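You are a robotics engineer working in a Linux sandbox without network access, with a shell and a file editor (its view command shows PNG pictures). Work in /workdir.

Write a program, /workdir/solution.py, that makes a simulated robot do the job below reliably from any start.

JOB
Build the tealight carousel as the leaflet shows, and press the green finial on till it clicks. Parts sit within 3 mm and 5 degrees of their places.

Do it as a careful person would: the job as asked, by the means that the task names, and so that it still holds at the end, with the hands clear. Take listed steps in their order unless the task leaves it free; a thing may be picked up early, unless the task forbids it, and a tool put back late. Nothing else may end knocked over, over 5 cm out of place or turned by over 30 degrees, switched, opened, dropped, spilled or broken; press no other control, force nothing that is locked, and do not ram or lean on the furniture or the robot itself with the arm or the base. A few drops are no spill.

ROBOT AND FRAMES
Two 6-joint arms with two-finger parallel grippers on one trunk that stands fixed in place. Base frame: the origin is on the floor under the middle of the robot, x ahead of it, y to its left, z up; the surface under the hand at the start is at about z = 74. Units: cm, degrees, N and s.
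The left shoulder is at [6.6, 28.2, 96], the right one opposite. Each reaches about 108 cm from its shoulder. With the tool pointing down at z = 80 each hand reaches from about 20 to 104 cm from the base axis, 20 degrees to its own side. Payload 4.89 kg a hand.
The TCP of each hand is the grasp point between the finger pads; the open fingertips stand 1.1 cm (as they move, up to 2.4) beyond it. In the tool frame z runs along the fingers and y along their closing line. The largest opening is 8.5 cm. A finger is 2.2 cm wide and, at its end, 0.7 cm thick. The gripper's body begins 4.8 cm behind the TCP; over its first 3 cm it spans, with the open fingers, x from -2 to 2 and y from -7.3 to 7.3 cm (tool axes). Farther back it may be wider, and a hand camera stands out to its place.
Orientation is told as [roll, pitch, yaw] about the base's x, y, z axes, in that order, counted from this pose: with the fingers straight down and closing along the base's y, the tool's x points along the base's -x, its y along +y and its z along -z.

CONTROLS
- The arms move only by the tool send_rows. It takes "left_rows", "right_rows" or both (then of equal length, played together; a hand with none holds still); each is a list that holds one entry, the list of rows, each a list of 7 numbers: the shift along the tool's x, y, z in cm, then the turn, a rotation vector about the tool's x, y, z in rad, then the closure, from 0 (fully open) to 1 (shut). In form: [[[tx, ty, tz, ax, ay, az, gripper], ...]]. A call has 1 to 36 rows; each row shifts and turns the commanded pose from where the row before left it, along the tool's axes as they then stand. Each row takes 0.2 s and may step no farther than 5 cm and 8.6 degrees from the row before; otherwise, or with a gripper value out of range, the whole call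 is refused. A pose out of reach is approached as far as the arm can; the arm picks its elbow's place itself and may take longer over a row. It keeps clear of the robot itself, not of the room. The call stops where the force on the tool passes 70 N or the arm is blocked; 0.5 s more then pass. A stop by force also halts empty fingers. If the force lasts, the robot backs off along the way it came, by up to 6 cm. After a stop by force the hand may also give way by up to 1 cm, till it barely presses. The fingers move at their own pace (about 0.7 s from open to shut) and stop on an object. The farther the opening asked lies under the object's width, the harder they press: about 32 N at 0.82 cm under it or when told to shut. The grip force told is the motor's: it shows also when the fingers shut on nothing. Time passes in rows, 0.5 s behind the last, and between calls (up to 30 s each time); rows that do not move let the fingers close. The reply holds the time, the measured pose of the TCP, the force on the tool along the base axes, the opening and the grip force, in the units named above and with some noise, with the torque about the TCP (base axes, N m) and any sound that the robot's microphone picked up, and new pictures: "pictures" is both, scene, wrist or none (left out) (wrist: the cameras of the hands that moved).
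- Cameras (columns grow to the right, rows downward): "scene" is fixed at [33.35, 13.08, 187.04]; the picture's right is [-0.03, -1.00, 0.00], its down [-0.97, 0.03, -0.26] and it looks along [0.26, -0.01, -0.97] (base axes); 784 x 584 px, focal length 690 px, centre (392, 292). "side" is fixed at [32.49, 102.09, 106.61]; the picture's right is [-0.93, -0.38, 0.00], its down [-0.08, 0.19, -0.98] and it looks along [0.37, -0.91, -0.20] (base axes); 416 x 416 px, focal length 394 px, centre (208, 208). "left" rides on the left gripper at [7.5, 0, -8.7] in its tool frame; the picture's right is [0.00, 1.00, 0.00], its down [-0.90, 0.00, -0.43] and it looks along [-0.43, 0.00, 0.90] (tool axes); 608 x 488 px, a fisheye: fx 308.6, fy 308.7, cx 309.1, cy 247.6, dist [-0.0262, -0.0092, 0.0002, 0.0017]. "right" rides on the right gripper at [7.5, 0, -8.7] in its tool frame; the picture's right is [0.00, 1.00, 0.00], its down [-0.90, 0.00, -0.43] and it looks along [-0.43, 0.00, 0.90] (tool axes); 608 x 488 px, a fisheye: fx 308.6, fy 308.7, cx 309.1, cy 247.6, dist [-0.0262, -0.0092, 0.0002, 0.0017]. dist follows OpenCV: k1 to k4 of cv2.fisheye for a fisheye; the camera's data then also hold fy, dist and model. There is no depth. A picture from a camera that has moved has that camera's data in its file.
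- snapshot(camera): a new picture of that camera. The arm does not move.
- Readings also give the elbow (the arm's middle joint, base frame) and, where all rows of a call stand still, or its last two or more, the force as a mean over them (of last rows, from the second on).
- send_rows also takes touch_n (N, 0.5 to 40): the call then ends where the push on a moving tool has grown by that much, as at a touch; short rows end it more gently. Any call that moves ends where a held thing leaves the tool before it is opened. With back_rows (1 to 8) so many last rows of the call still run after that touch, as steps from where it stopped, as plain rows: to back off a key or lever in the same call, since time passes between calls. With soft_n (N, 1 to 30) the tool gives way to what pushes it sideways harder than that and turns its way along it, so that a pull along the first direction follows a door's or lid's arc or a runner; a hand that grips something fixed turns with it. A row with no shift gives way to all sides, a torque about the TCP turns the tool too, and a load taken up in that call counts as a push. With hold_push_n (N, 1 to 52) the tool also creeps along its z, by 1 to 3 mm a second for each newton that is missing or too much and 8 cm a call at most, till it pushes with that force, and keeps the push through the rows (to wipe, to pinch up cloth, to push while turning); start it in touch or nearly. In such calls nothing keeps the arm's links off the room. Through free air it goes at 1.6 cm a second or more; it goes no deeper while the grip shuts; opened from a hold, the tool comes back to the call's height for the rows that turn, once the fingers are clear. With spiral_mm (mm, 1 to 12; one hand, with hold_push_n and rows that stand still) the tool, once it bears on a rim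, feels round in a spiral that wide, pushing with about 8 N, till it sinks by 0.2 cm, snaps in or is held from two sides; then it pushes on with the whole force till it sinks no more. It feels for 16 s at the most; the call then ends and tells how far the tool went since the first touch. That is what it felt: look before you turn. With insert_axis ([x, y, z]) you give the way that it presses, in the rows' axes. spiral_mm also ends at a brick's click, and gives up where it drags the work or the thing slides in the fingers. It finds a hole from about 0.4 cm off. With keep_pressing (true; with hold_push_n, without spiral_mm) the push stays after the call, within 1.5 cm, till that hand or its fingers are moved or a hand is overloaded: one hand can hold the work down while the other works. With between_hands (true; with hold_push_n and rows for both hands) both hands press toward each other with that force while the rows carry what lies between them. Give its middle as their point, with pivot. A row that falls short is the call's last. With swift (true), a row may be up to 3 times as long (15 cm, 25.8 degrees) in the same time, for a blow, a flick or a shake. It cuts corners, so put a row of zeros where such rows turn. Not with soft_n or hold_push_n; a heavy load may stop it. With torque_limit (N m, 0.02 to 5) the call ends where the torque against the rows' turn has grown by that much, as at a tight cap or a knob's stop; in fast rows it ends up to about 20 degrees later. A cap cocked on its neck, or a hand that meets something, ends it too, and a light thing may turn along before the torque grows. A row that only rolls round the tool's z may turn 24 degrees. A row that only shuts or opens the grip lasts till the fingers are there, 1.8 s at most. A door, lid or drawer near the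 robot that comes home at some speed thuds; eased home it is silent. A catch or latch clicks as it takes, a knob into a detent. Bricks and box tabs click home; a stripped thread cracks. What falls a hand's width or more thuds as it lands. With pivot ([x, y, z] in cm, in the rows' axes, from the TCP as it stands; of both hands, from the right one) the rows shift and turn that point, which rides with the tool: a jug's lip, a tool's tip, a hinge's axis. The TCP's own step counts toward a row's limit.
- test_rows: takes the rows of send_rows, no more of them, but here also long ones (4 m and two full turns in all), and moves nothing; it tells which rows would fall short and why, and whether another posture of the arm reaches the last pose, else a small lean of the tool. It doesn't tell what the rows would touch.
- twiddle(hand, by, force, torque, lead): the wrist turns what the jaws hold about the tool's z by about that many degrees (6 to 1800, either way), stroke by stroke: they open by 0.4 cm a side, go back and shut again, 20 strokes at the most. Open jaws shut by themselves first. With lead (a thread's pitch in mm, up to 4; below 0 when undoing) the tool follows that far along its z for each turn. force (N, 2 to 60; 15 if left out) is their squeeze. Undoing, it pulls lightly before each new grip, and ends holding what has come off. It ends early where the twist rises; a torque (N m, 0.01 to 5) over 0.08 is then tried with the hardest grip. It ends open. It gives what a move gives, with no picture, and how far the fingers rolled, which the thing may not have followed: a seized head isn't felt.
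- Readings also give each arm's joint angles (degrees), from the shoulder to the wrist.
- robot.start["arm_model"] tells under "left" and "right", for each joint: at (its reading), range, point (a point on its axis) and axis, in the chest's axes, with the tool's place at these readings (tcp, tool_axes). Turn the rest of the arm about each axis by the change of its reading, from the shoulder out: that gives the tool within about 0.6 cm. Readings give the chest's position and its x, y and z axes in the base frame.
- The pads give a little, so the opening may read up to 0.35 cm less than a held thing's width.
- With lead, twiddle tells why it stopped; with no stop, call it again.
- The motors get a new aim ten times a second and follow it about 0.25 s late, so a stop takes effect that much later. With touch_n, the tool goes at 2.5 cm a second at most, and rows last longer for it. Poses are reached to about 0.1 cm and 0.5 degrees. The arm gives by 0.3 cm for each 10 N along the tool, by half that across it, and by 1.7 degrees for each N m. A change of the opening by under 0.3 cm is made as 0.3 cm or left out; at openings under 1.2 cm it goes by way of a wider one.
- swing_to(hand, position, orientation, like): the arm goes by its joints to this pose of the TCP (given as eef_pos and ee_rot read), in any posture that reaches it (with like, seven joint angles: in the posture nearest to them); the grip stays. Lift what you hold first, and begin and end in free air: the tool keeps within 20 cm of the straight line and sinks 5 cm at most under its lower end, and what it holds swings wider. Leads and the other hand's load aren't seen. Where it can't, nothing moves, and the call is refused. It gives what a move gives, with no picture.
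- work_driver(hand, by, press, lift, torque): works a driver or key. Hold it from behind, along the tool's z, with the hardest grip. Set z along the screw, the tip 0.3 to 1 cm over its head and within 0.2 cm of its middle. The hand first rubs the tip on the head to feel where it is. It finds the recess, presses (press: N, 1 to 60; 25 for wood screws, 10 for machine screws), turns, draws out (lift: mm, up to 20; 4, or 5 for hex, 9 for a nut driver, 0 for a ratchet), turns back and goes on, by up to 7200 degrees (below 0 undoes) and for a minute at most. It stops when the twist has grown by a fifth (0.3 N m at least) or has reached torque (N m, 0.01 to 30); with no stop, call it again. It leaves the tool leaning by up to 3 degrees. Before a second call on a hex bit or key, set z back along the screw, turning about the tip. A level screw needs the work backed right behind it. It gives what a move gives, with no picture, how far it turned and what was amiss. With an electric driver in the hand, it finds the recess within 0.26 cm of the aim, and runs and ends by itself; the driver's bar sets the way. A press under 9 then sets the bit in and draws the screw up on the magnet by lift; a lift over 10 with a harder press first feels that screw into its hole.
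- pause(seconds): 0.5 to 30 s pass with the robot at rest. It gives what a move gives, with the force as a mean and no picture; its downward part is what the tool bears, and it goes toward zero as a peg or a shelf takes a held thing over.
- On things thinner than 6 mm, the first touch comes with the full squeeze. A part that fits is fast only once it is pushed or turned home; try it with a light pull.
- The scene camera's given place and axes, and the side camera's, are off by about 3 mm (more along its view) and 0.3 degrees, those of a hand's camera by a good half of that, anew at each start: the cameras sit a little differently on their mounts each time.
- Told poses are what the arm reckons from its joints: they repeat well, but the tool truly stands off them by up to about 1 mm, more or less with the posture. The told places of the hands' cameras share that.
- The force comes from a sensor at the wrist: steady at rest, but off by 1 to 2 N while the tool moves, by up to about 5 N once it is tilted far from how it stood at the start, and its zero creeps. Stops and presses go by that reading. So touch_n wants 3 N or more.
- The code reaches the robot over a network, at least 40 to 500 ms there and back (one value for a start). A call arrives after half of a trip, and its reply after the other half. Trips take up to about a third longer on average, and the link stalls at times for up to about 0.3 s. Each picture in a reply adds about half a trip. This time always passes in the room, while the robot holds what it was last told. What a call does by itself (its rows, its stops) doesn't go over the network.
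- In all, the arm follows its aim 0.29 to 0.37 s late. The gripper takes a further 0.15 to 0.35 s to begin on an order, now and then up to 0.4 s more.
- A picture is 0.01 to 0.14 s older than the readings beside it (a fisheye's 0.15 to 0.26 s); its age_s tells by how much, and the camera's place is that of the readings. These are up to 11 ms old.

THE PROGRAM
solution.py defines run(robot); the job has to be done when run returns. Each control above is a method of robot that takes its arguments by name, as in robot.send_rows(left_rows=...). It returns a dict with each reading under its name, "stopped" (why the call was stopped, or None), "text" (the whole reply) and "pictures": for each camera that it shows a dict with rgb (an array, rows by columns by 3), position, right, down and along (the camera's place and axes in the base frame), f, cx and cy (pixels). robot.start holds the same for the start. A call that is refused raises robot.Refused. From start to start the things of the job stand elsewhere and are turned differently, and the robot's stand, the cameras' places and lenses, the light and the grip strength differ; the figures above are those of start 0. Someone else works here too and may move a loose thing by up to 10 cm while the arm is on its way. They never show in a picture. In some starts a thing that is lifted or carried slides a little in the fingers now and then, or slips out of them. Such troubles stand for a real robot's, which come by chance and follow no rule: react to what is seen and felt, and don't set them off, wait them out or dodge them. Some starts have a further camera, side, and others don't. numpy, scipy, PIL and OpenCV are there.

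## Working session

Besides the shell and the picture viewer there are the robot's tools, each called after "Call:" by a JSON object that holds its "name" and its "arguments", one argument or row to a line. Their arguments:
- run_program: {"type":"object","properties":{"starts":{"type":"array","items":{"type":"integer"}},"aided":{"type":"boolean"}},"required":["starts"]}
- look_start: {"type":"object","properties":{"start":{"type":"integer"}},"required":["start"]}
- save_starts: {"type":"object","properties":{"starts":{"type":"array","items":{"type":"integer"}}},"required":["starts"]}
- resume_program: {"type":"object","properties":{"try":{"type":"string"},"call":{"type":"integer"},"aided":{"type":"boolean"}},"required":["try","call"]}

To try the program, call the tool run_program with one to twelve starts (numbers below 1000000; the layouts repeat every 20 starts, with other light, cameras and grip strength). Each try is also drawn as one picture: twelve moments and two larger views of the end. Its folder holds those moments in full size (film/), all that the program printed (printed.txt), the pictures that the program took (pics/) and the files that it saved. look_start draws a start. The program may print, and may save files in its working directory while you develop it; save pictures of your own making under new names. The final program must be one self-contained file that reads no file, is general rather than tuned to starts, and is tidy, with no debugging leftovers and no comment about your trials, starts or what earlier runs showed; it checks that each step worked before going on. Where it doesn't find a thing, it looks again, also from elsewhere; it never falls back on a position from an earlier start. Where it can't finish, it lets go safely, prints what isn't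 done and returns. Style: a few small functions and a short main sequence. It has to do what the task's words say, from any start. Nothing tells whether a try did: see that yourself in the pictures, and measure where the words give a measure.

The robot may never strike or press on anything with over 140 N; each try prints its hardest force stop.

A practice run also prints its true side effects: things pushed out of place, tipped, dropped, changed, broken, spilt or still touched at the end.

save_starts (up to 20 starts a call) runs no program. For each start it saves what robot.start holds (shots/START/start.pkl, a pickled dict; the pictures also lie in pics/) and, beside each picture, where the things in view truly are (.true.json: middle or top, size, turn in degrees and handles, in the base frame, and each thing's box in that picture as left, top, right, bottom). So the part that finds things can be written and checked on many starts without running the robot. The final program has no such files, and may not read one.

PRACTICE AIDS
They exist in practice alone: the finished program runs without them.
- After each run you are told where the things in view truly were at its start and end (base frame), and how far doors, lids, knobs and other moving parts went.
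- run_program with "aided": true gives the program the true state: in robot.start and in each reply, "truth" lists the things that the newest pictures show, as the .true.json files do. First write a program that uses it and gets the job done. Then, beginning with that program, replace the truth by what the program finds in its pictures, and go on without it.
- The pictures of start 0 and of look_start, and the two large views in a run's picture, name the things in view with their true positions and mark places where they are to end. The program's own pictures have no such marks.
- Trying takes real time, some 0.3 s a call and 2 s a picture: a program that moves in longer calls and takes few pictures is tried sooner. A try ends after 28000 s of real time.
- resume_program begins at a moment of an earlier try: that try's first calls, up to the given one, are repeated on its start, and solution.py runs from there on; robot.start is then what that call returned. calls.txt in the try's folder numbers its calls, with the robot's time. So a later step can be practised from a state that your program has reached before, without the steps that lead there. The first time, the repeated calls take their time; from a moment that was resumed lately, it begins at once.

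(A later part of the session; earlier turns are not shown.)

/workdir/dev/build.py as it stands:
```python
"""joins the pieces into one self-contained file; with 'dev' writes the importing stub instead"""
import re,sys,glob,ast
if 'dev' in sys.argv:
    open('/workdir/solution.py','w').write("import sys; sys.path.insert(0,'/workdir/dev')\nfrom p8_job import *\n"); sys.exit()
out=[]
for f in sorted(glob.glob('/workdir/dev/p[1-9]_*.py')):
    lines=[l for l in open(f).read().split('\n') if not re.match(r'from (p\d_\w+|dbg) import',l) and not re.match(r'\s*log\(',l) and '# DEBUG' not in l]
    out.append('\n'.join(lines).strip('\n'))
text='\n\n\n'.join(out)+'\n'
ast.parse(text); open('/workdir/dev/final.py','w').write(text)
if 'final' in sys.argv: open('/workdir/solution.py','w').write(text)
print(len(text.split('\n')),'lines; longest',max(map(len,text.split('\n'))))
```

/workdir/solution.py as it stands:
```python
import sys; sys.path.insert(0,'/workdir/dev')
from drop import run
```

```bash
cd /workdir/dev; cat p8_job.py; cat drop.py drops.txt; cat st.py lg.sh
```

```text
from p7_plan import *
from dbg import log


# ---------------------------------------------------------------- moving and looking

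def travel(cell, hand, goal):
    hand.go(between(hand.tool, goal, 1.0) if near(hand.tool, goal, 1.5, 6) else plan_route(cell, hand, goal))


def park(cell, *hands):
    for hand in hands:
        if not hand.held and norm(hand.tool[:3, 3] - hand.home[:3, 3]) > 2:
            travel(cell, hand, hand.home)


def look_at(cell, point, distance, sights=(Z,), screens=()):
    plan = plan_view(cell, point, distance, np.array(sights), screens)
    if not plan.hand:
        raise Trouble("no hand gets a view")
    park(cell, cell.other(plan.hand))
    plan.hand.opening = OPEN
    travel(cell, plan.hand, plan.pose)
    return cell.look(plan.hand)


def locate(cell, thing, distance=11.0):
    """Finds a thing from close by, looking from two sides if it does not simply rest on the table."""
    kind, others = thing.kind, [other for other in cell.things if not other.stands_on(thing) and other.kind is not LEAFLET]
    views = [look_at(cell, thing.middle, distance, circle(1, 1.8, 12) if kind is MAST else [Z], others)]
    poses = list(resting_poses(kind, thing.middle))
    if kind in STEPS:
        poses += [seat for seat in cell.seats(kind) if norm(apply(seat, kind.shape.middle) - thing.middle) < 3]
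    fit = identify(views, kind, poses, 3, others)
    log("locate", views[0], fit, kind)
    if fit.score < (0.65 if kind is MAST else 0.75) and kind in STEPS:
        aside = [sight for sight in circle(1, 1.1, 12) if angle(sight, views[0].eye - thing.middle) > 35]
        views.append(look_at(cell, thing.middle, distance, aside, others))
        point = likeliest_point(views, kind, others, thing.middle)
        fit = identify(views, kind, tumbled_poses(kind, point), kind.shape.radius, others)
        log("tumbled", views, fit, kind)
    if fit.score < 0.6:
        return False
    cell.relocate(thing, turned_like(kind, fit.pose, thing.pose))
    for other in cell.loose():
        if other.kind is not LEAFLET and 0 < norm(other.middle - thing.middle) < other.kind.shape.radius + 11:
            fit = judge(views, other.kind, other.pose, pose(other.middle), (0.5, 0.5, 0.04, 0.5, 0.5, 3),
                        cell.without(other), (10, 7, 4, 3, 2))
            if fit.score > 0.65:
                cell.relocate(other, fit.pose)
    return True


def turned_like(kind, T, before):
    """Of the poses that look like T, the one nearest to the pose before."""
    if kind not in SYMMETRY or min(T[2, 2], before[2, 2]) < 0.9:
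        return T
    return T @ turn(Z, heading(before) - heading(T) - wrap(heading(before) - heading(T), SYMMETRY[kind]))


def survey(cell):
    """Checks the loose things in the fixed camera's picture, and searches it for those that have moved."""
    def moved():
        return [thing for thing in cell.loose() if not still_there(view, thing, cell.without(thing))]

    view = cell.overview()
    if len(cell.things) == sum(STOCK.values()) and not moved():
        return
    park(cell, *cell.hands)
    view, base = cell.overview(), cell.find(BASE)
    gone = moved()
    if not base:
        cell.wall, cell.cloth = find_wall(view), np.vstack([cell.cloth, find_cloth(view)])
    log("moved", None, [(thing.kind.name, thing.middle.round(1)) for thing in gone])
    cell.things = cell.without(*gone)
    for kind, count in STOCK.items():
        earlier = [thing for thing in gone if thing.kind is kind]
        others = [thing for thing in cell.things if not any(thing.stands_on(old) for old in earlier)]
        found = search(view, kind, count - sum(thing.kind is kind for thing in cell.things), others)
        cell.things += found + earlier[len(found):]
        if kind is BASE and earlier and found:
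            cell.things[-1] = base
            cell.relocate(base, turned_like(BASE, found[0].pose, base.pose))
    log("survey", view, cell.things)
    if not cell.find(BASE):
        raise Trouble("the base is not in sight")
    if base in (None, *gone):
        seen = cell.find(BASE).middle
        if locate(cell, cell.find(BASE), 14) and not base:
            cell.scene_error = pose(cell.find(BASE).middle - seen)
            for thing in cell.without(cell.find(BASE)):
                thing.pose = cell.scene_error @ thing.pose


def sightings(cell, kind):
    """Where loose parts of a kind seem to be: in the fixed camera's pictures, then in a hand's, all over the table."""
    for _ in range(3):
        survey(cell)
        loose = [thing for thing in cell.loose() if thing.kind is kind]
        yield from sorted(loose, key=lambda thing: 50 * thing.tries + norm(thing.middle - cell.find(BASE).middle))[:1]
    spots = box(range(34, 95, 18), range(-40, 60, 22), [TABLE])
    for spot in spots[np.argsort(norm(spots - cell.find(BASE).middle))]:
        for part in search(look_at(cell, spot, 16), kind, 1, cell.things):
            cell.things.append(part)
            yield part


def seek(cell, kind):
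    for part in sightings(cell, kind):
        if locate(cell, part):
            return part
        cell.things.remove(part)
    raise Trouble(f"no loose {kind.name} is in sight")


def measure(cell, view, thing, sideways, height, tilt):
    """Refines the pose of a thing that is where it is thought to be, with so much doubt, unless it is hidden."""
    def refined(poses):
        return best(judge([view], kind, T, pose(T[:3, 3]), (sideways, sideways, height, tilt, tilt, spin), others) for T in poses)

    kind, others = thing.kind, cell.without(thing)
    spin = 3 if kind is not HUB else 8 if len(cell.built(VANE)) < 6 else 0.1  # Only open holes show the hub's turn.
    if len(view.outline(kind.shape, thing.pose, others)[0]) < 40:
        return
    fit = refined(thing.pose @ turn(Z, yaw) for yaw in ((0, -2, 2) if kind is BASE else [0]))
    if fit.score < 0.72:
        poses = [thing.pose @ turn(Z, yaw) for yaw in (range(-24, 25, 6) if kind in SYMMETRY and spin > 1 else [0])]
        other = refined(guess.pose for guess in match(view, view.evidence(kind, others), kind.marks, poses, 1.5))
        fit = other if other.score > fit.score + 0.05 else fit
    log("measure", view, fit, thing.kind, thing.pose)
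    if fit.score < 0.55:
        raise Trouble(f"the {kind.name} is not where it was")
    cell.relocate(thing, fit.pose)


def check_seating(cell, view, part, height, tilt):
    part.host = None
    measure(cell, view, part, 0.1, height, tilt)
    if not cell.settle(part):
        raise Trouble(f"the {part.kind.name} does not sit right")


def measure_held(cell, views, hand):
    part = hand.held
    fit = find_grip(views, hand, cell.without(part))
    log("held", views, fit, part.kind, part.pose, hand.tool)
    if fit.score < 0.45:
        raise Trouble(f"the {part.kind.name} does not show in the fingers")
    hand.hold(part, fit.pose, hand.width)


def look_from_beside(cell, hand, host):
    """The other hand's view of a held part, if it gets one, brought into line with the host under that part."""
    try:
        view = look_at(cell, hand.held.pose[:3, 3], 9, [side * hand.tool[:3, 1] + 0.7 * Z for side in (1, -1)])
    except Trouble as trouble:
        log("noside", None, trouble)
        return []
    fit = refine([view], host.kind.shape, host.pose, pose(host.middle), (0.12, 0.12, 0.12, 0.01, 0.01, 0.01), cell.without(host))
    log("side", view, fit, host.kind, host.pose)
    if fit.score > 0.5:
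        view.camera = host.pose @ inv(fit.pose) @ view.camera
    return [view]


# ---------------------------------------------------------------- handling

def pick(cell, part):
    part.tries += 1
    _, hand, grip, _ = plan = plan_pick(cell, part)
    if not hand:
        raise Trouble(f"the {part.kind.name} cannot be reached")
    log("pick", None, plan)
    park(cell, cell.other(hand))
    hand.opening = min(grip.width + grip.spare, OPEN)
    travel(cell, hand, part.pose @ grip.tool @ shift(z=-HOVER))
    measure(cell, cell.look(hand), part, 0.5, 0.03, 0.3)
    take(hand, part, grip)
    hand.move(shift(z=4) @ hand.tool, 0.6)
    return hand


def take(hand, part, grip):
    """Closes in on a part from just behind its grip, feeling the way, and shuts the fingers on it."""
    goal = part.pose @ grip.tool
    hand.move(goal @ shift(z=-HOVER + 1), 1.0)
    if not (hand.feel(goal, 0.4) or norm(hand.tool[:3, 3] - goal[:3, 3]) < 0.3) or not hand.squeeze(part.kind, grip.width):
        log("missed", None, hand)
        hand.set_opening(grip.width + grip.spare)
        hand.move(hand.tool @ shift(z=-HOVER), 1.0)
        raise Trouble(f"the {hand.name} hand did not get hold of the {part.kind.name}")
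    log("taken", None, hand, goal)
    hand.hold(part, hand.tool @ inv(grip.tool), grip.width)


def let_go(hand, retreat):
    hand.held = None
    hand.set_opening(max(hand.width + RELEASE, 1.4))
    hand.move(retreat, 0.8)


def hand_over(cell, giver, plan):
    """Passes the part on, unless it has slid so far that the hands would meet."""
    part, taker = giver.held, plan.hand
    park(cell, taker)
    travel(cell, giver, plan.pose @ inv(giver.grip))
    view = cell.look(giver)
    taker.opening = min(plan.grip.width + plan.grip.spare, OPEN)
    travel(cell, taker, part.pose @ plan.grip.tool @ shift(z=-HOVER))
    measure_held(cell, [view, cell.look(taker)], giver)
    tools = backed(part.pose @ plan.grip.tool, 0, 1.5, 3.5)
    if strain(taker, tools[None]) < np.inf and clearance(obstacles(cell, part, [giver]), tools, taker.opening).min() > -0.1:
        take(taker, part, plan.grip)
        let_go(giver, giver.tool @ shift(z=-HOVER))
        park(cell, giver)


def set_down(cell, hand):
    park(cell, cell.other(hand))
    plan = plan_setting_down(cell, obstacles(cell, hand.held), hand, hand.actual_grip())
    if not plan.hand:
        raise Trouble(f"there is no room to set the {hand.held.kind.name} down")
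    goal = plan.pose @ inv(hand.grip)
    travel(cell, hand, shift(z=3) @ goal)
    hand.feel(shift(z=0.05) @ goal, 0.25)
    log("down", None, hand)
    let_go(hand, shift(z=HOVER) @ hand.tool)


def under_rotor(cell, part):
    return norm((part.middle - cell.find(BASE).middle)[:2]) < 17.5 and part.tries < 5


def uncover(cell, part):
    """Takes out vanes that hang over a part, till a hand can get at it."""
    for vane in sorted(cell.built(VANE), key=lambda vane: norm(vane.middle - part.middle))[:3]:
        if under_rotor(cell, part) and not plan_pick(cell, part).hand:
            vane.host = None
            set_down(cell, pick(cell, vane))


def line_up(cell, hand):
    """Brings the held part over its seat and returns that seat, or None if the grip does not suit any.

    The host is measured from a little aside, where the part hides nothing, and again from just above.
    """
    part, step = hand.held, STEPS[hand.held.kind]
    host, seat, tree = cell.find(step.host), None, obstacles(cell, hand.held)
    for height, aside in ((3.5, 4.5), (1.5, 0)):
        seat = plan_placing(cell, tree, hand, part.kind, hand.actual_grip(), seat).pose
        if seat is None:
            return None
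        over = seat @ shift(z=step.depth + height) @ inv(hand.grip)
        tools = np.array([pose(-share * aside * unit(over[:3, 0] * (1, 1, 0))) @ over for share in (1, 0.6, 0.3)])
        free = (clearance(tree, tools, hand.width, hand.side) > 0.5) & (strain(hand, tools[:, None]) < np.inf)
        travel(cell, hand, [*tools[free], over][0])
        view = cell.look(hand)
        measure(cell, view, cell.find(BASE), 0.3, 0.03, 0.05)
        if host.kind is not BASE:
            measure(cell, view, host, 0.1, 0.03, 0.3)
        tree = obstacles(cell, part)
    measure_held(cell, [view, *look_from_beside(cell, hand, host)], hand)
    park(cell, cell.other(hand))
    return plan_placing(cell, tree, hand, part.kind, hand.actual_grip(), seat).pose


def square_rotor(cell, hand):
    """Turns the hub by the vane in it till it stands to the rings as in the leaflet; returns that turn."""
    hub = cell.find(HUB)
    drift = wrap(heading(hub.pose) - heading(cell.find(BASE).pose), 30)
    change = hub.pose @ turn(Z, -drift * (abs(drift) > 2)) @ inv(hub.pose)
    hand.move(change @ hand.tool, 0.2)
    cell.relocate(hub, change @ hub.pose)
    return change


def put_in(cell, hand):
    """Lowers the held part into its seat and lets go, unless it stops short; tells whether it is in."""
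    part, step = hand.held, STEPS[hand.held.kind]
    park(cell, cell.other(hand))
    seat = line_up(cell, hand)
    if seat is None:
        return False

    def tool_at(height):
        return seat @ shift(z=height) @ inv(hand.grip)

    travel(cell, hand, tool_at(step.depth + 1))
    hand.move(tool_at(step.depth + 0.35), 0.1)
    if hand.feel(tool_at(max(step.depth - 0.5, 0)), 0.08):
        hand.feel(tool_at(-0.5), 0.2)
    log("in", None, hand, inv(seat) @ part.pose)
    if (inv(seat) @ part.pose)[2, 3] > step.slack:
        hand.move(tool_at(step.depth + 2), 0.5)
        hand.whim += 0.3
        return False
    if part.kind is VANE:
        seat = square_rotor(cell, hand) @ seat
    let_go(hand, shift(z=HOVER) @ hand.tool)
    part.pose = seat
    check_seating(cell, cell.look(hand), part, 0.1, 1)
    log("seated", None, inv(seat) @ part.pose)
    return True


def install(cell, kind):
    """One go at one part: it is picked up, passed on or laid out anew as need be, and put in."""
    log("install", None, kind.name, len(cell.built(kind)))
    for _ in range(7):
        hand = next((hand for hand in cell.hands if hand.held), None)
        if not hand:
            part = seek(cell, kind)
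            if not cell.settle(part):
                uncover(cell, part)
            if part.host or cell.next_kind() is not kind:
                return
            hand = pick(cell, part)
        tree, grip = obstacles(cell, hand.held), hand.actual_grip()
        if grip.final and plan_placing(cell, tree, hand, kind, grip).hand:
            if put_in(cell, hand):
                return
            continue
        plan = plan_handover(cell, tree, hand, kind, grip, placing_costs(cell, tree, kind))
        log("handover", None, plan)
        if plan.cost < SETTING_DOWN + 1:
            hand_over(cell, hand, plan)
        else:
            set_down(cell, hand)
    raise Trouble(f"no good grip on the {kind.name}")


def press(cell, finial):
    """Presses the finial straight down with the shut fingertips, harder step by step, till it clicks."""
    _, hand, _, tool = plan_pressing(cell, apply(finial.pose, 3.4 * Z))
    if not hand:
        raise Trouble("no hand reaches the finial's top")
    park(cell, cell.other(hand))
    hand.opening = 0
    travel(cell, hand, shift(z=3) @ tool)
    hand.move(shift(z=0.8) @ tool, 0.4)
    idle = hand.force[2]
    hand.feel(shift(z=-0.6) @ tool, 0.1)
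    down = 0.2 * unit(-Z - tool[2, 2] * tool[:3, 2])  # The arm gives twice as much along the tool as across it.
    for steps in range(1, 21):
        hand.follow([pose(down) @ hand.tool])
        log("press", None, hand, inv(tool) @ hand.tool, cell.clicked)
        if cell.clicked or hand.reply["stopped"] or hand.force[2] - idle > 54:
            break
    hand.follow(between(hand.tool, pose(-steps * down) @ hand.tool, 0.4))
    hand.move(shift(z=3) @ tool, 0.6)
    log("pressed", None, hand, [h.sounds for h in cell.hands])
    if not cell.clicked:
        raise Trouble("the finial did not click")


def inspect(cell):
    """Looks the carousel over from above; a part that is not in its place counts as loose again."""
    parts = [part for kind in STEPS for part in cell.built(kind)]
    if not parts:
        return
    view = look_at(cell, np.r_[cell.find(BASE).middle[:2], parts[-1].middle[2]], 12)
    measure(cell, view, cell.find(BASE), 0.3, 0.03, 0.05)
    if vanes := cell.built(VANE):
        hub = cell.find(HUB)
        cell.relocate(hub, hub.pose @ turn(Z, find_turn(view, hub, vanes, cell.without(*vanes))))
    for part in parts:
        shown = [len(view.outline(*part.figure, others)[0]) for others in (cell.without(part), ())]
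        if shown[0] > 0.6 * shown[1] and not (part.kind is FINIAL and cell.clicked):
            check_seating(cell, view, part, 0.02, 0.2)


def empty_hands(cell):
    for hand in cell.hands:
        if hand.held:
            set_down(cell, hand)


# ---------------------------------------------------------------- the job

def build(cell):
    """Takes stock of what is done, and does the rest in the leaflet's order."""
    survey(cell)
    empty_hands(cell)
    inspect(cell)
    while kind := cell.next_kind():
        if kind is VANE and cell.find(FINIAL) in cell.loose() and under_rotor(cell, cell.find(FINIAL)):
            set_down(cell, pick(cell, seek(cell, FINIAL)))
        else:
            install(cell, kind)
        for hand in cell.hands:
            hand.whim = 0.0
    if not cell.clicked:
        press(cell, cell.find(FINIAL))
    inspect(cell)


def withdraw(cell):
    empty_hands(cell)
    park(cell, *cell.hands)


def persist(cell, work, tries):
    """Takes the work up again after each trouble, till there have been so many with no part put in between."""
    failures = Counter()
    while max(failures.values(), default=0) < tries:
        try:
            return work(cell)
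        except (Trouble, cell.robot.Refused) as trouble:
            print(f"Trouble: {trouble}.")
            log("TROUBLE", None, trouble, *cell.hands)
            failures[sum(thing.host is not None for thing in cell.things)] += 1
            for hand in cell.hands:
                hand.whim += 0.4


def run(robot):
    cell = Cell(robot)
    persist(cell, build, 10)
    persist(cell, withdraw, 4)
    undone = [f"{STOCK[kind] - len(cell.built(kind))} x {kind.name}" for kind in STEPS if len(cell.built(kind)) < STOCK[kind]]
    undone += ["the finial's click"] * (not cell.clicked)
    print("Not done: " + ", ".join(undone) if undone else "The carousel is built, and the finial has clicked on.")
"""forces drops, to practise the recovery"""
from p8_job import *
import p8_job as J, os, re
ORIG=J.line_up
# start -> list of (kind, number built, how, arg)
exec(open('/workdir/dev/drops.txt').read())
TODO=[]
def line_up(cell,hand):
    part=hand.held
    for job in TODO:
        name,count,how,arg=job
        if part.kind.name==name and len(cell.built(part.kind))==count:
            TODO.remove(job); base=cell.find(BASE); tree=obstacles(cell,part)
            if how=='tilt':
                spots=box(cell.wall-np.arange(37,60,4),range(-24,29,4),[TABLE]); spot=spots[np.argmax(tree.query(spots+Z)[0])]
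                Ts=[pose(spot+Z*arg[1])@turn(Z,y)@turn(Y,arg[0])@turn(Z,s)@pose(-part.kind.shape.middle) for y in range(0,360,30) for s in range(0,360,30)]
            else:
                where=np.r_[base.middle[:2]+arg[:2],TABLE+arg[2]]
                Ts=[pose(where)@turn(Y,arg[3])@turn(Z,y)@pose(-part.kind.shape.middle) for y in ([arg[4]] if len(arg)>4 else range(0,360,30))]
            tools=np.array(Ts)@inv(hand.grip); cost=strain(hand,tools[:,None]); room=clearance(tree,tools,hand.width+2,hand.side)
            cost=np.where(room>.3,cost,np.inf)
            if not np.isfinite(cost.min()): log('NODROP',None,job); print('no drop',job); break
            travel(cell,hand,tools[cost.argmin()]); hand.held=None; hand.set_opening(hand.width+2); hand.follow([hand.tool]*8)
            log('DROP',None,job); raise Trouble(f'forced drop {name}')
    return ORIG(cell,hand)
J.line_up=line_up
RUN=J.run
def run(robot):
    import pickle,glob
    s=min(range(20),key=lambda s:norm(np.array(pickle.load(open(f'/workdir/shots/{s}/start.pkl','rb'))['left_eef_pos'])-robot.start['left_eef_pos']))
    TODO[:]=DROPS.get(s,[]); print('layout',s,os.getcwd()[-14:])
    RUN(robot)
DROPS={13:[('tealight',0,'tilt',(170,9))],
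 17:[('tealight',0,'tilt',(90,6))],
 19:[('mast',0,'at',(-5,1,12,15)),('hub',0,'tilt',(175,10))],
 14:[('spindle',0,'at',(-3,1,17,10)),('hub',0,'at',(-5,0,24,0)),('finial',0,'at',(4,3,24,0))],
 2:[('hub',0,'tilt',(90,6)),('vane',5,'at',(-3,2,25,0))],
 16:[('tealight',3,'at',(-4,3,8,10)),('vane',3,'at',(5,0,25,0))]}
"""stats of a run: insertion stops, held fits, troubles"""
import re,glob,collections,sys
D=collections.defaultdict(list); H=collections.defaultdict(list); S=collections.defaultdict(list); import numpy as np
for r in sys.argv[1:]:
  for f in sorted(glob.glob(f'/workdir/runs/{int(r):03d}_start*/log.txt')):
    kind=None; L=open(f).read().split('\n'); s=f.split('start')[1].split('/')[0]
    for i,l in enumerate(L):
        w=l.split()
        if len(w)<3: continue
        if w[1]=='install': kind=w[2]
        if w[1]=='in':
            z=l.split('|')[0].split()[-1]; t=next((x for x in L[i+1:i+3] if ' seated ' in x),None)
            D[kind].append((float(z),t and float(t.split()[4]),f'{s}#{w[0]}'))
        if w[1] in('held','side','measure','locate','tumbled'): S[w[1]+' '+w[2]].append((float(w[3]),f'{s}#{w[0]}'))
        if w[1]=='held' and (np.linalg.norm([float(x) for x in w[5:8]])>.4 or abs(float(w[10]))>4): H[w[2]].append(f'{s}#{w[0]}({w[3]} {w[5]} {w[7]} {w[10]})')
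        if w[1] in('noside',): H['noside'].append(f'{s}#{w[0]}')
for k,v in D.items():
    ok=[x for x in v if x[1] is not None]; z=[x[0] for x in ok]; t=[x[1] for x in ok]
    print(k,len(ok),f'stop {min(z):.2f} {np.median(z):.2f} {max(z):.2f} seated {min(t):.2f} {np.median(t):.2f} {max(t):.2f}' if ok else '','SHORT',[f'{x[2]}:{x[0]}' for x in v if x[1] is None])
for k,v in H.items(): print('slid',k,' '.join(v).replace('0.','.'))
print(' | '.join(f'{k} {np.median([x[0] for x in v]):.2f}'+''.join(f' {a:.2f}@{b}' for a,b in sorted(v)[:4] if a<.62) for k,v in sorted(S.items())).replace('0.','.'))
#!/bin/bash
# lg.sh RUN START FROM TO
sed -n "$3,$4p" /workdir/runs/$(printf %03d $1)_start$2/log.txt | sed -E 's/ f [0-9.]+ F \[[^]]*\]//g; s/TROUBLE (.*)$/TROUBLE \1/; s/([ (-])0\./\1./g; s/STOP row [0-9]+ \((left|right) hand\)/STOP/g' | cut -c1-${5:-150}
```

```bash
cd /workdir; cat dev/ed.py; cat dev/dbg.py; cat dev/ld.py; cat dev/t19.py; python dev/build.py final; python -c "import solution"
```

```text
def sub(f,a,b,n=1):
    t=open(f).read(); assert t.count(a)>=1,(f,a); open(f,'w').write(t.replace(a,b) if n==0 else t.replace(a,b,n))
def cut(f,a,b,new):
    t=open(f).read(); i=t.index(a); j=t.index(b,i+1) if b else len(t); open(f,'w').write(t[:i]+new+t[j:])
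"""debug log: compact lines into log.txt, overlay crops into ov/, views into views/"""
from p7_plan import *
import os, pickle, time
np.set_printoptions(precision=2,suppress=True,linewidth=200)
N=[0]; T0=time.process_time()
def six(T): v=untwist(T); v[3:]=np.degrees(v[3:]); return ' '.join(f'{x:.2f}' for x in v[:3])+' | '+' '.join(f'{x:.1f}' for x in v[3:])
def where(T): return f'({T[0,3]:.2f} {T[1,3]:.2f} {T[2,3]:.2f}) yaw {heading(T):.1f} tilt {angle(T[:3,2],Z):.1f}'
def crop(view,shape,T,label):
    c=view.project(apply(T,shape.middle)); half=int(np.clip(1.5*shape.radius*view.scale(apply(T,shape.middle)),50,240)); k=400/(2*half)
    im=cv2.warpAffine(view.lens['rgb'],np.c_[k*np.eye(2),200-k*c],(400,400),flags=cv2.INTER_CUBIC)
    for p in view.outline(shape,T,[])[1]: cv2.circle(im,tuple(int(x) for x in np.round((p-c)*k+200)),1,(0,0,255),-1)
    cv2.putText(im,label,(3,14),0,.5,(255,0,0),1); return im
def log(tag,view,*a):
    views=view if isinstance(view,list) else [view]; view=views[-1]
    N[0]+=1; n=N[0]; os.makedirs('ov',exist_ok=True); t=f'{n} {tag}'
    for x in a:
        if isinstance(x,Hand): t+=f" {x.name} t={x.reply['clock']} gap {x.gap} f {x.reply[x.name+'_finger_force']} F {x.reply[x.name+'_force']}"+(f" STOP {x.reply['stopped'][11:].replace('the force on the tool changed by as much','touch')[:26]}" if x.reply['stopped'] else '')+(f' at {x.tool[:3,3].round(0)}' if tag=='TROUBLE' else '')+''.join(' '+l for l in x.reply.get('text','').split('\n') if l.startswith('heard'))
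    if tag=='survey':
        im=cv2.resize(view.lens['rgb'],None,fx=2,fy=2)
        for th in a[0]:
            for p in view.outline(th.kind.shape,th.pose,[])[1]: cv2.circle(im,(int(2*p[0]+1),int(2*p[1]+1)),0,(0,0,255),-1)
        cv2.imwrite(f'ov/{n:03d}.png',im[...,::-1]); t+=' '+str({k.name[:3]:sum(th.kind is k for th in a[0]) for k in STOCK if sum(th.kind is k for th in a[0])!=STOCK[k]})
    elif a and isinstance(a[0],Fit):
        fit,kind=a[:2]; t+=f' {kind.name} {fit.score:.2f} '
        if tag=='held': t+='d '+six(inv(a[3]@shift(z=1.3))@fit.pose@inv(a[2])@a[3]@shift(z=1.3))
        elif tag!='neighbour' or fit.score>.65: t+=where(fit.pose)+(f' d {apply(fit.pose,kind.shape.middle)-apply(a[2],kind.shape.middle)}' if len(a)>2 else '')
        if view: cv2.imwrite(f'ov/{n:03d}.png',np.hstack([crop(v,kind.shape,fit.pose,t[:45]) for v in views])[...,::-1])
    elif a and isinstance(a[0],Plan):
        p=a[0]; t+=f' {p.cost:.1f}'+(f' {p.hand.name} w {p.grip.width} final {p.grip.final} tilt {angle((p.pose@p.grip.tool)[:3,2],-Z):.0f} in-part {angle(p.grip.tool[:3,2],-Z):.0f} at {p.pose[:3,3].round(0)}' if p.hand else '')
    elif tag in ('taken','rim'): t+=' err '+six(inv(a[1])@a[0].tool)
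    else: t+=' '+' '.join(six(x) if isinstance(x,np.ndarray) and x.shape==(4,4) else '' if isinstance(x,Hand) else str(x) for x in a)
    if tag=='install':
        import sys; cell=sys._getframe(1).f_locals.get('cell'); t+=f' t={max(h.reply["clock"] for h in cell.hands)}'
        pickle.dump(dict(wall=cell.wall,cloth=cell.cloth,err=cell.scene_error,hands=[(h.camera,h.calibrations,h.opening,h.grip,h.width,h.held and cell.things.index(h.held)) for h in cell.hands],
            things=[(th.kind.name,th.pose,th.host and cell.things.index(th.host)) for th in cell.things]),open(f'ov/{n:03d}.state','wb'))
    if view is not None:
        import sys; cell=sys._getframe(1).f_locals.get('cell')
        pickle.dump(dict(first=[(v.lens,v.camera,v.hand.name,[(None if s in BALLS.values() else 1,T) for s,T in v.screens]) for v in views[:-1]],wall=cell.wall,cloth=cell.cloth,lens={k:v for k,v in view.lens.items()},camera=view.camera,hand=view.hand and view.hand.name,
            hands=[(h.name,h.tool,h.gap,h.joints,h.grip,h.width,h.held and cell.things.index(h.held)) for h in cell.hands],
            things=[(th.kind.name,th.pose,th.host and cell.things.index(th.host)) for th in cell.things]),open(f'ov/{n:03d}.pkl','wb'))
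    with open('log.txt','a') as f: f.write(t+'\n')
"""load a logged view with its cell"""
from p7_plan import *
import pickle, glob
np.set_printoptions(precision=2,suppress=True,linewidth=200)
K={k.name:k for k in STOCK}
def load(run,s,n):
    d=pickle.load(open(f'/workdir/runs/{run:03d}_start{s}'+f'/ov/{n:03d}.pkl','rb'))
    cell=Cell.__new__(Cell); cell.scene_error=np.eye(4); cell.wall=d.get('wall',99.6); cell.cloth=d.get('cloth',np.zeros((0,3)))
    cell.things=[Thing(K[k],T) for k,T,_ in d['things']]
    for t,(_,_,h) in zip(cell.things,d['things']): t.host=None if h is None else cell.things[h]
    cell.hands=[]
    for name,tool,gap,joints,grip,width,held in d['hands']:
        h=Hand.__new__(Hand); h.name,h.side,h.tool,h.gap,h.joints,h.grip,h.width=name,SIDES[name],tool,gap,joints,grip,width
        h.held=None if held is None else cell.things[held]; h.opening=gap; h.whim=0; h.trail=np.array([np.eye(4)]*2); h.home=shift(33,58*h.side,106)@DOWN; cell.hands.append(h)
    hand=next((h for h in cell.hands if h.name==d['hand']),None)
    screens=hand.figures()[:2]+cell.other(hand).figures() if hand else sum((h.figures() for h in cell.hands),[])
    cell.first=[View(l,c,cell.other(hand).figures()[:2],cell.other(hand)) for l,c,_,_ in d.get('first',[])]
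    return cell,View(d['lens'],d['camera'],screens,hand),hand
from ld import *
from dbg import crop, where
from vw import grid
ims=[]
cell,v,h=load(14,14,78); th=[t for t in cell.things if t.kind is not SPINDLE]
print('scene',[t.middle for t in search(v,SPINDLE,1,th)])
ims.append(cv2.resize((v.evidence(SPINDLE,th)*127+127).astype(np.uint8)[150:400,250:500],(400,400))[...,None].repeat(3,2))
cell,v,h=load(14,14,80); views=cell.first+[v]; sp=cell.find(SPINDLE); others=[t for t in cell.without(sp) if t.kind is not LEAFLET]
f=identify(views[:1],SPINDLE,resting_poses(SPINDLE,np.array([66.6,16,75])),3,others); print(f.score,where(f.pose))
p=likeliest_point(views,SPINDLE,others,sp.middle); f=identify(views,SPINDLE,tumbled_poses(SPINDLE,p),SPINDLE.shape.radius,others); print(p,f.score,where(f.pose))
sp.pose=f.pose; pl=plan_pick(cell,sp); print(sp.middle,pl.cost,pl.grip and pl.grip[1:])
ims+=[crop(x,SPINDLE.shape,f.pose,'')[...,::-1] for x in views]
for n in (52,200,296):
    cell,v,h=load(14,16,n); views=cell.first+[v]; t=min((t for t in cell.loose() if t.kind is TEALIGHT),key=lambda t:t.middle[2]); others=cell.without(t)
    c={52:(69.2,2,77),200:(56.57,19.9,75),296:(52.6,20,75)}[n]
    fits=[refine(views,TEALIGHT.shape,pose(c)@turn(Z,y)@turn(Y,12)@shift(z=-.85),pose(c),FREE,others) for y in range(0,360,45)]
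    f=best(fits); print(n,[round(x.score,2) for x in fits],where(f.pose),apply(f.pose,TEALIGHT.shape.middle),wick_up(views,f.pose)[2,2],wick_up.log)
    if n>52: ims+=[crop(x,TEALIGHT.shape,f.pose,'')[...,::-1] for x in views]
    t.pose=f.pose@overturn(1.7); pl=plan_pick(cell,t); print(pl.cost,pl.grip and (pl.grip[1:],angle(pl.grip.tool[:3,2],-Z)))
cv2.imwrite('/workdir/v/ov.png',cv2.resize(grid(ims,4),None,fx=.7,fy=.7))
1646 lines; longest 136
```

Call:
{"name": "run_program", "arguments": {
  "starts": [120,121,122,123]
}}

```text
start 120: the program ran to its end; ended at 1186 s after 580 calls; force stops 0; side effects: none; picture: runs/015_start120/film.png
truly, at the start (base frame, cm): carousel base middle [63.8, 7.8, 76.0], turned -86.0 degrees; tealight middle [40.6, 22.2, 75.1], turned -24.0 degrees; tealight middle [68.1, 24.7, 75.1], turned 98.0 degrees; tealight middle [80.8, 14.9, 75.1], turned 24.0 degrees; tealight middle [47.6, 10.2, 75.1], turned 122.0 degrees; green mast middle [59.7, 36.8, 80.3], turned 74.0 degrees; brass spindle middle [60.2, 23.4, 77.5], turned -126.0 degrees; red hub middle [37.9, 13.5, 75.3], turned -176.0 degrees; wooden vane middle [55.9, -9.3, 75.1], turned 3.0 degrees; wooden vane middle [83.3, -6.9, 75.1], turned -20.0 degrees; wooden vane middle [84.3, -19.7, 75.1], turned -119.0 degrees; wooden vane middle [35.5, -2.3, 75.1], turned -13.0 degrees; wooden vane middle [46.1, -20.5, 75.1], turned -114.0 degrees; wooden vane middle [48.6, -32.6, 75.1], turned 111.0 degrees; green finial middle [52.1, -17.1, 74.9], turned -34.0 degrees; mast holder middle [58.9, 34.1, 75.3], turned -106.0 degrees
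truly, at the end (base frame, cm): carousel base middle [63.8, 7.8, 76.0], turned -86.0 degrees; tealight middle [58.8, 12.2, 76.9], turned -38.0 degrees; tealight middle [68.1, 12.8, 76.9], turned 85.0 degrees; tealight middle [59.4, 2.9, 76.9], turned -1.0 degrees; tealight middle [68.7, 3.4, 76.9], turned 124.0 degrees; green mast middle [63.8, 7.8, 81.5], turned 44.0 degrees; brass spindle middle [63.8, 7.8, 89.0], turned -126.0 degrees; red hub middle [63.8, 7.8, 90.0], turned -178.0 degrees; wooden vane middle [67.3, 2.3, 91.0], turned -58.0 degrees; wooden vane middle [60.8, 2.1, 91.0], turned -118.0 degrees; wooden vane middle [66.8, 13.5, 91.0], turned 62.0 degrees; wooden vane middle [60.4, 13.2, 91.0], turned 122.0 degrees; wooden vane middle [70.2, 8.0, 91.0], turned 2.0 degrees; wooden vane middle [57.4, 7.5, 91.0], turned -178.0 degrees; green finial middle [63.8, 7.8, 93.1], turned -86.0 degrees; pink tablet middle [31.9, -57.0, 79.0], turned -90.0 degrees
Trouble: the left hand did not get hold of the tealight.
Trouble: the spindle slipped out of the left hand.
The carousel is built, and the finial has clicked on.

start 121: the program ran to its end; ended at 1191 s after 542 calls; force stops 0; side effects: none; picture: runs/015_start121/film.png
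truly, at the start (base frame, cm): carousel base middle [84.0, -1.9, 76.0], turned 9.0 degrees; tealight middle [62.7, 9.1, 75.1], turned 62.0 degrees; tealight middle [67.1, 40.1, 75.1], turned 164.0 degrees; tealight middle [52.2, 18.9, 75.1], turned -83.0 degrees; tealight middle [64.7, 28.4, 75.1], turned -17.0 degrees; green mast middle [73.0, 23.7, 80.3], turned 94.0 degrees; brass spindle middle [68.1, 5.0, 77.5], turned 107.0 degrees; red hub middle [66.8, -1.5, 75.3], turned -85.0 degrees; wooden vane middle [73.4, -40.1, 75.1], turned -109.0 degrees; wooden vane middle [73.0, -17.6, 76.5], turned 0.0 degrees; wooden vane middle [47.1, 2.1, 75.1], turned 5.0 degrees; wooden vane middle [55.0, -32.8, 75.1], turned -110.0 degrees; wooden vane middle [55.3, -11.6, 75.1], turned 90.0 degrees; wooden vane middle [77.1, -26.3, 75.1], turned 170.0 degrees; green finial middle [84.7, -35.0, 74.9], turned 52.0 degrees; mast holder middle [73.2, 20.9, 75.3], turned -86.0 degrees
truly, at the end (base frame, cm): carousel base middle [84.0, -1.9, 76.0], turned 9.0 degrees; tealight middle [78.7, 1.9, 76.9], turned 54.0 degrees; tealight middle [87.9, 3.4, 76.9], turned 148.0 degrees; tealight middle [89.4, -5.8, 76.9], turned -106.0 degrees; tealight middle [80.1, -7.3, 76.9], turned -55.0 degrees; green mast middle [84.0, -1.9, 81.5], turned -11.0 degrees; brass spindle middle [84.0, -2.0, 89.0], turned 57.0 degrees; red hub middle [84.0, -2.0, 90.0], turned -82.0 degrees; wooden vane middle [78.9, -6.0, 91.0], turned -142.0 degrees; wooden vane middle [78.0, 0.4, 91.0], turned 158.0 degrees; wooden vane middle [89.0, 2.1, 91.0], turned 38.0 degrees; wooden vane middle [84.9, -8.3, 91.0], turned -82.0 degrees; wooden vane middle [83.0, 4.4, 91.0], turned 98.0 degrees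; wooden vane middle [90.0, -4.3, 91.0], turned -22.0 degrees; green finial middle [84.0, -2.0, 93.1], turned 154.0 degrees; pink tablet middle [36.9, -62.0, 79.0], turned -90.0 degrees
Trouble: the vane slipped out of the left hand.
The carousel is built, and the finial has clicked on.

start 122: the program ran to its end; ended at 1474 s after 637 calls; force stops 0; side effects: none; picture: runs/015_start122/film.png
truly, at the start (base frame, cm): carousel base middle [49.5, 5.5, 76.0], turned -8.0 degrees; tealight middle [66.5, 30.5, 75.1], turned -3.0 degrees; tealight middle [72.1, 40.5, 75.1], turned 14.0 degrees; tealight middle [56.0, 28.4, 75.1], turned 145.0 degrees; tealight middle [68.5, 7.3, 75.1], turned -13.0 degrees; green mast middle [66.0, 22.9, 80.3], turned 108.0 degrees; brass spindle middle [78.5, 0.3, 77.5], turned -114.0 degrees; red hub middle [91.3, -15.0, 75.3], turned 136.0 degrees; wooden vane middle [86.7, -25.0, 75.1], turned -19.0 degrees; wooden vane middle [53.8, -20.1, 75.1], turned -35.0 degrees; wooden vane middle [80.7, 12.0, 75.1], turned 94.0 degrees; wooden vane middle [72.7, -18.6, 76.5], turned 4.0 degrees; wooden vane middle [90.8, -2.1, 75.1], turned -52.0 degrees; wooden vane middle [55.6, -34.6, 75.1], turned -61.0 degrees; green finial middle [34.9, -0.5, 74.9], turned -177.0 degrees; vane holder middle [66.7, -16.7, 75.4], turned -86.0 degrees
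truly, at the end (base frame, cm): carousel base middle [49.5, 5.5, 76.0], turned -8.0 degrees; tealight middle [53.4, 0.2, 76.9], turned -2.0 degrees; tealight middle [44.2, 1.6, 76.9], turned -36.0 degrees; tealight middle [45.5, 10.8, 76.9], turned 125.0 degrees; tealight middle [54.8, 9.4, 76.9], turned -21.0 degrees; green mast middle [49.5, 5.5, 81.5], turned 86.0 degrees; brass spindle middle [49.5, 5.5, 89.0], turned -122.0 degrees; red hub middle [49.5, 5.5, 90.0], turned -158.0 degrees; wooden vane middle [48.6, -0.9, 91.0], turned -98.0 degrees; wooden vane middle [43.5, 3.0, 91.0], turned -158.0 degrees; wooden vane middle [44.4, 9.4, 91.0], turned 142.0 degrees; wooden vane middle [54.6, 1.5, 91.0], turned -38.0 degrees; wooden vane middle [50.3, 11.8, 91.0], turned 82.0 degrees; wooden vane middle [55.4, 7.9, 91.0], turned 22.0 degrees; green finial middle [49.5, 5.5, 93.1], turned -23.0 degrees; pink tablet middle [36.9, -57.0, 79.0], turned -90.0 degrees
Trouble: the tealight slipped out of the left hand.
Trouble: the hub slipped out of the right hand.
Trouble: the vane slipped out of the right hand.
Trouble: the finial is not where it was.
Trouble: the finial slipped out of the right hand.
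The carousel is built, and the finial has clicked on.

start 123: the program ran to its end; ended at 1128 s after 551 calls; force stops 0; side effects: none; picture: runs/015_start123/film.png
truly, at the start (base frame, cm): carousel base middle [71.5, 13.0, 76.0], turned -95.0 degrees; tealight middle [63.0, 45.1, 75.1], turned -126.0 degrees; tealight middle [58.1, 37.3, 75.1], turned -110.0 degrees; tealight middle [71.2, 49.6, 75.1], turned 177.0 degrees; tealight middle [45.0, 45.8, 75.1], turned 133.0 degrees; green mast middle [67.2, 34.3, 80.3], turned 92.0 degrees; brass spindle middle [56.9, 18.9, 77.5], turned -99.0 degrees; red hub middle [53.6, -14.3, 75.3], turned 46.0 degrees; wooden vane middle [79.2, -4.5, 75.1], turned -76.0 degrees; wooden vane middle [65.8, -28.7, 76.3], turned -25.0 degrees; wooden vane middle [81.8, -34.3, 75.1], turned 78.0 degrees; wooden vane middle [88.6, -8.5, 75.1], turned 23.0 degrees; wooden vane middle [48.9, 4.0, 75.1], turned 72.0 degrees; wooden vane middle [61.9, -6.6, 75.1], turned -107.0 degrees; green finial middle [55.7, 26.4, 74.9], turned -34.0 degrees; vane holder middle [67.2, -14.5, 75.4], turned -90.0 degrees
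truly, at the end (base frame, cm): carousel base middle [71.5, 13.0, 76.0], turned -95.0 degrees; tealight middle [76.5, 17.2, 76.9], turned -146.0 degrees; tealight middle [67.2, 18.1, 76.9], turned -134.0 degrees; tealight middle [66.4, 8.9, 76.9], turned 142.0 degrees; tealight middle [75.7, 7.9, 76.9], turned 98.0 degrees; green mast middle [71.5, 13.0, 81.5], turned 77.0 degrees; brass spindle middle [71.5, 13.0, 89.0], turned -103.0 degrees; red hub middle [71.5, 13.0, 90.0], turned 85.0 degrees; wooden vane middle [71.0, 6.6, 91.0], turned -95.0 degrees; wooden vane middle [72.1, 19.5, 91.0], turned 85.0 degrees; wooden vane middle [66.2, 16.7, 91.0], turned 145.0 degrees; wooden vane middle [77.4, 15.8, 91.0], turned 25.0 degrees; wooden vane middle [65.7, 10.3, 91.0], turned -155.0 degrees; wooden vane middle [76.8, 9.4, 91.0], turned -35.0 degrees; green finial middle [71.5, 13.0, 93.1], turned -168.0 degrees; pink tablet middle [36.9, -52.0, 79.0], turned -90.0 degrees
The carousel is built, and the finial has clicked on.
```

View /workdir/runs/015_start122/film.png

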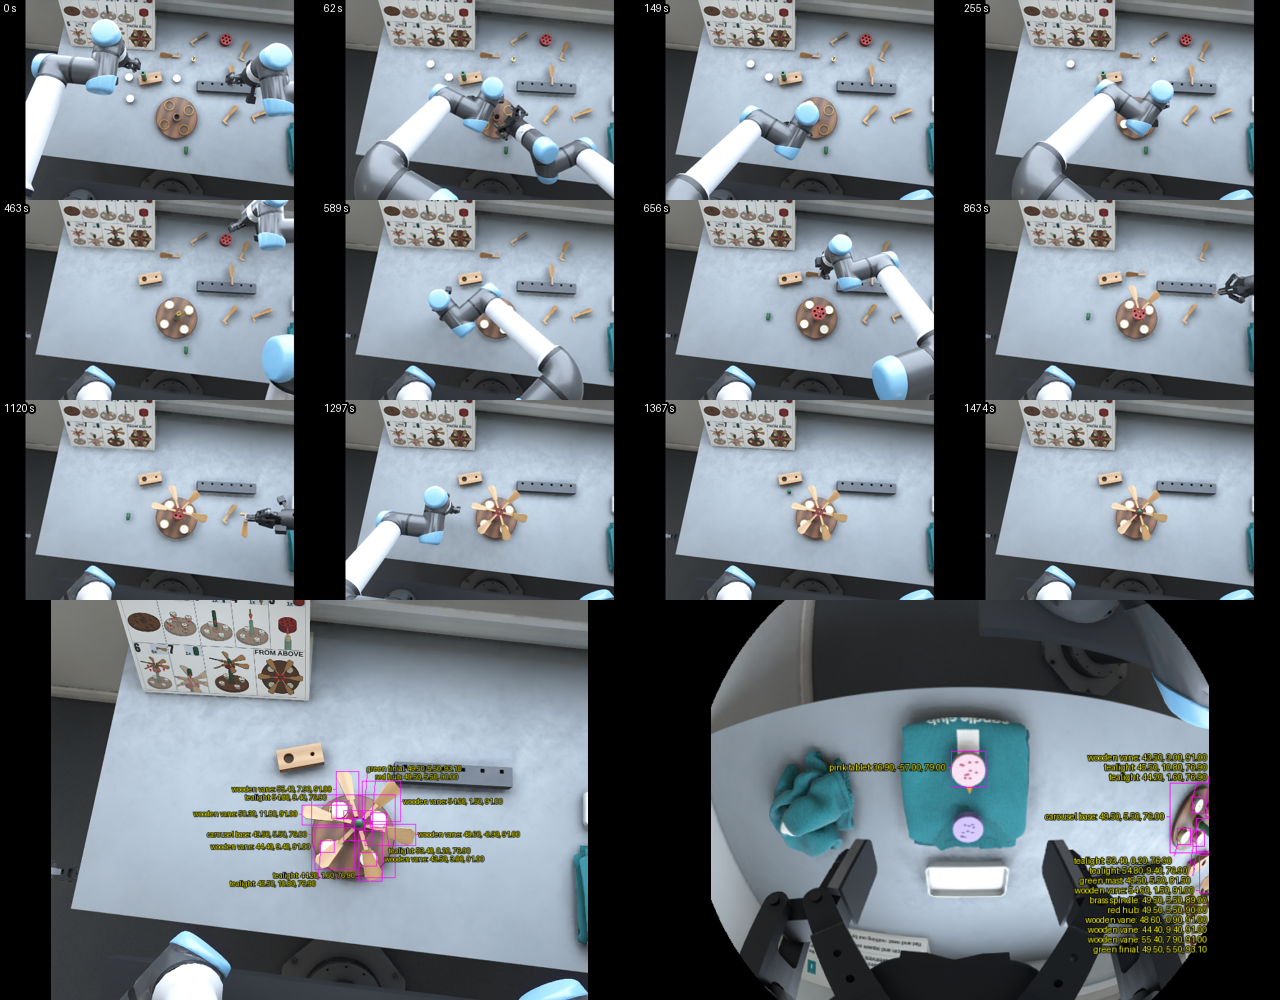

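```bash
cd /workdir; cp solution.py dev/good_015.py; ls runs/015_start122
```

```text
calls.txt
film
film.png
pics
printed.txt
solution.py
```

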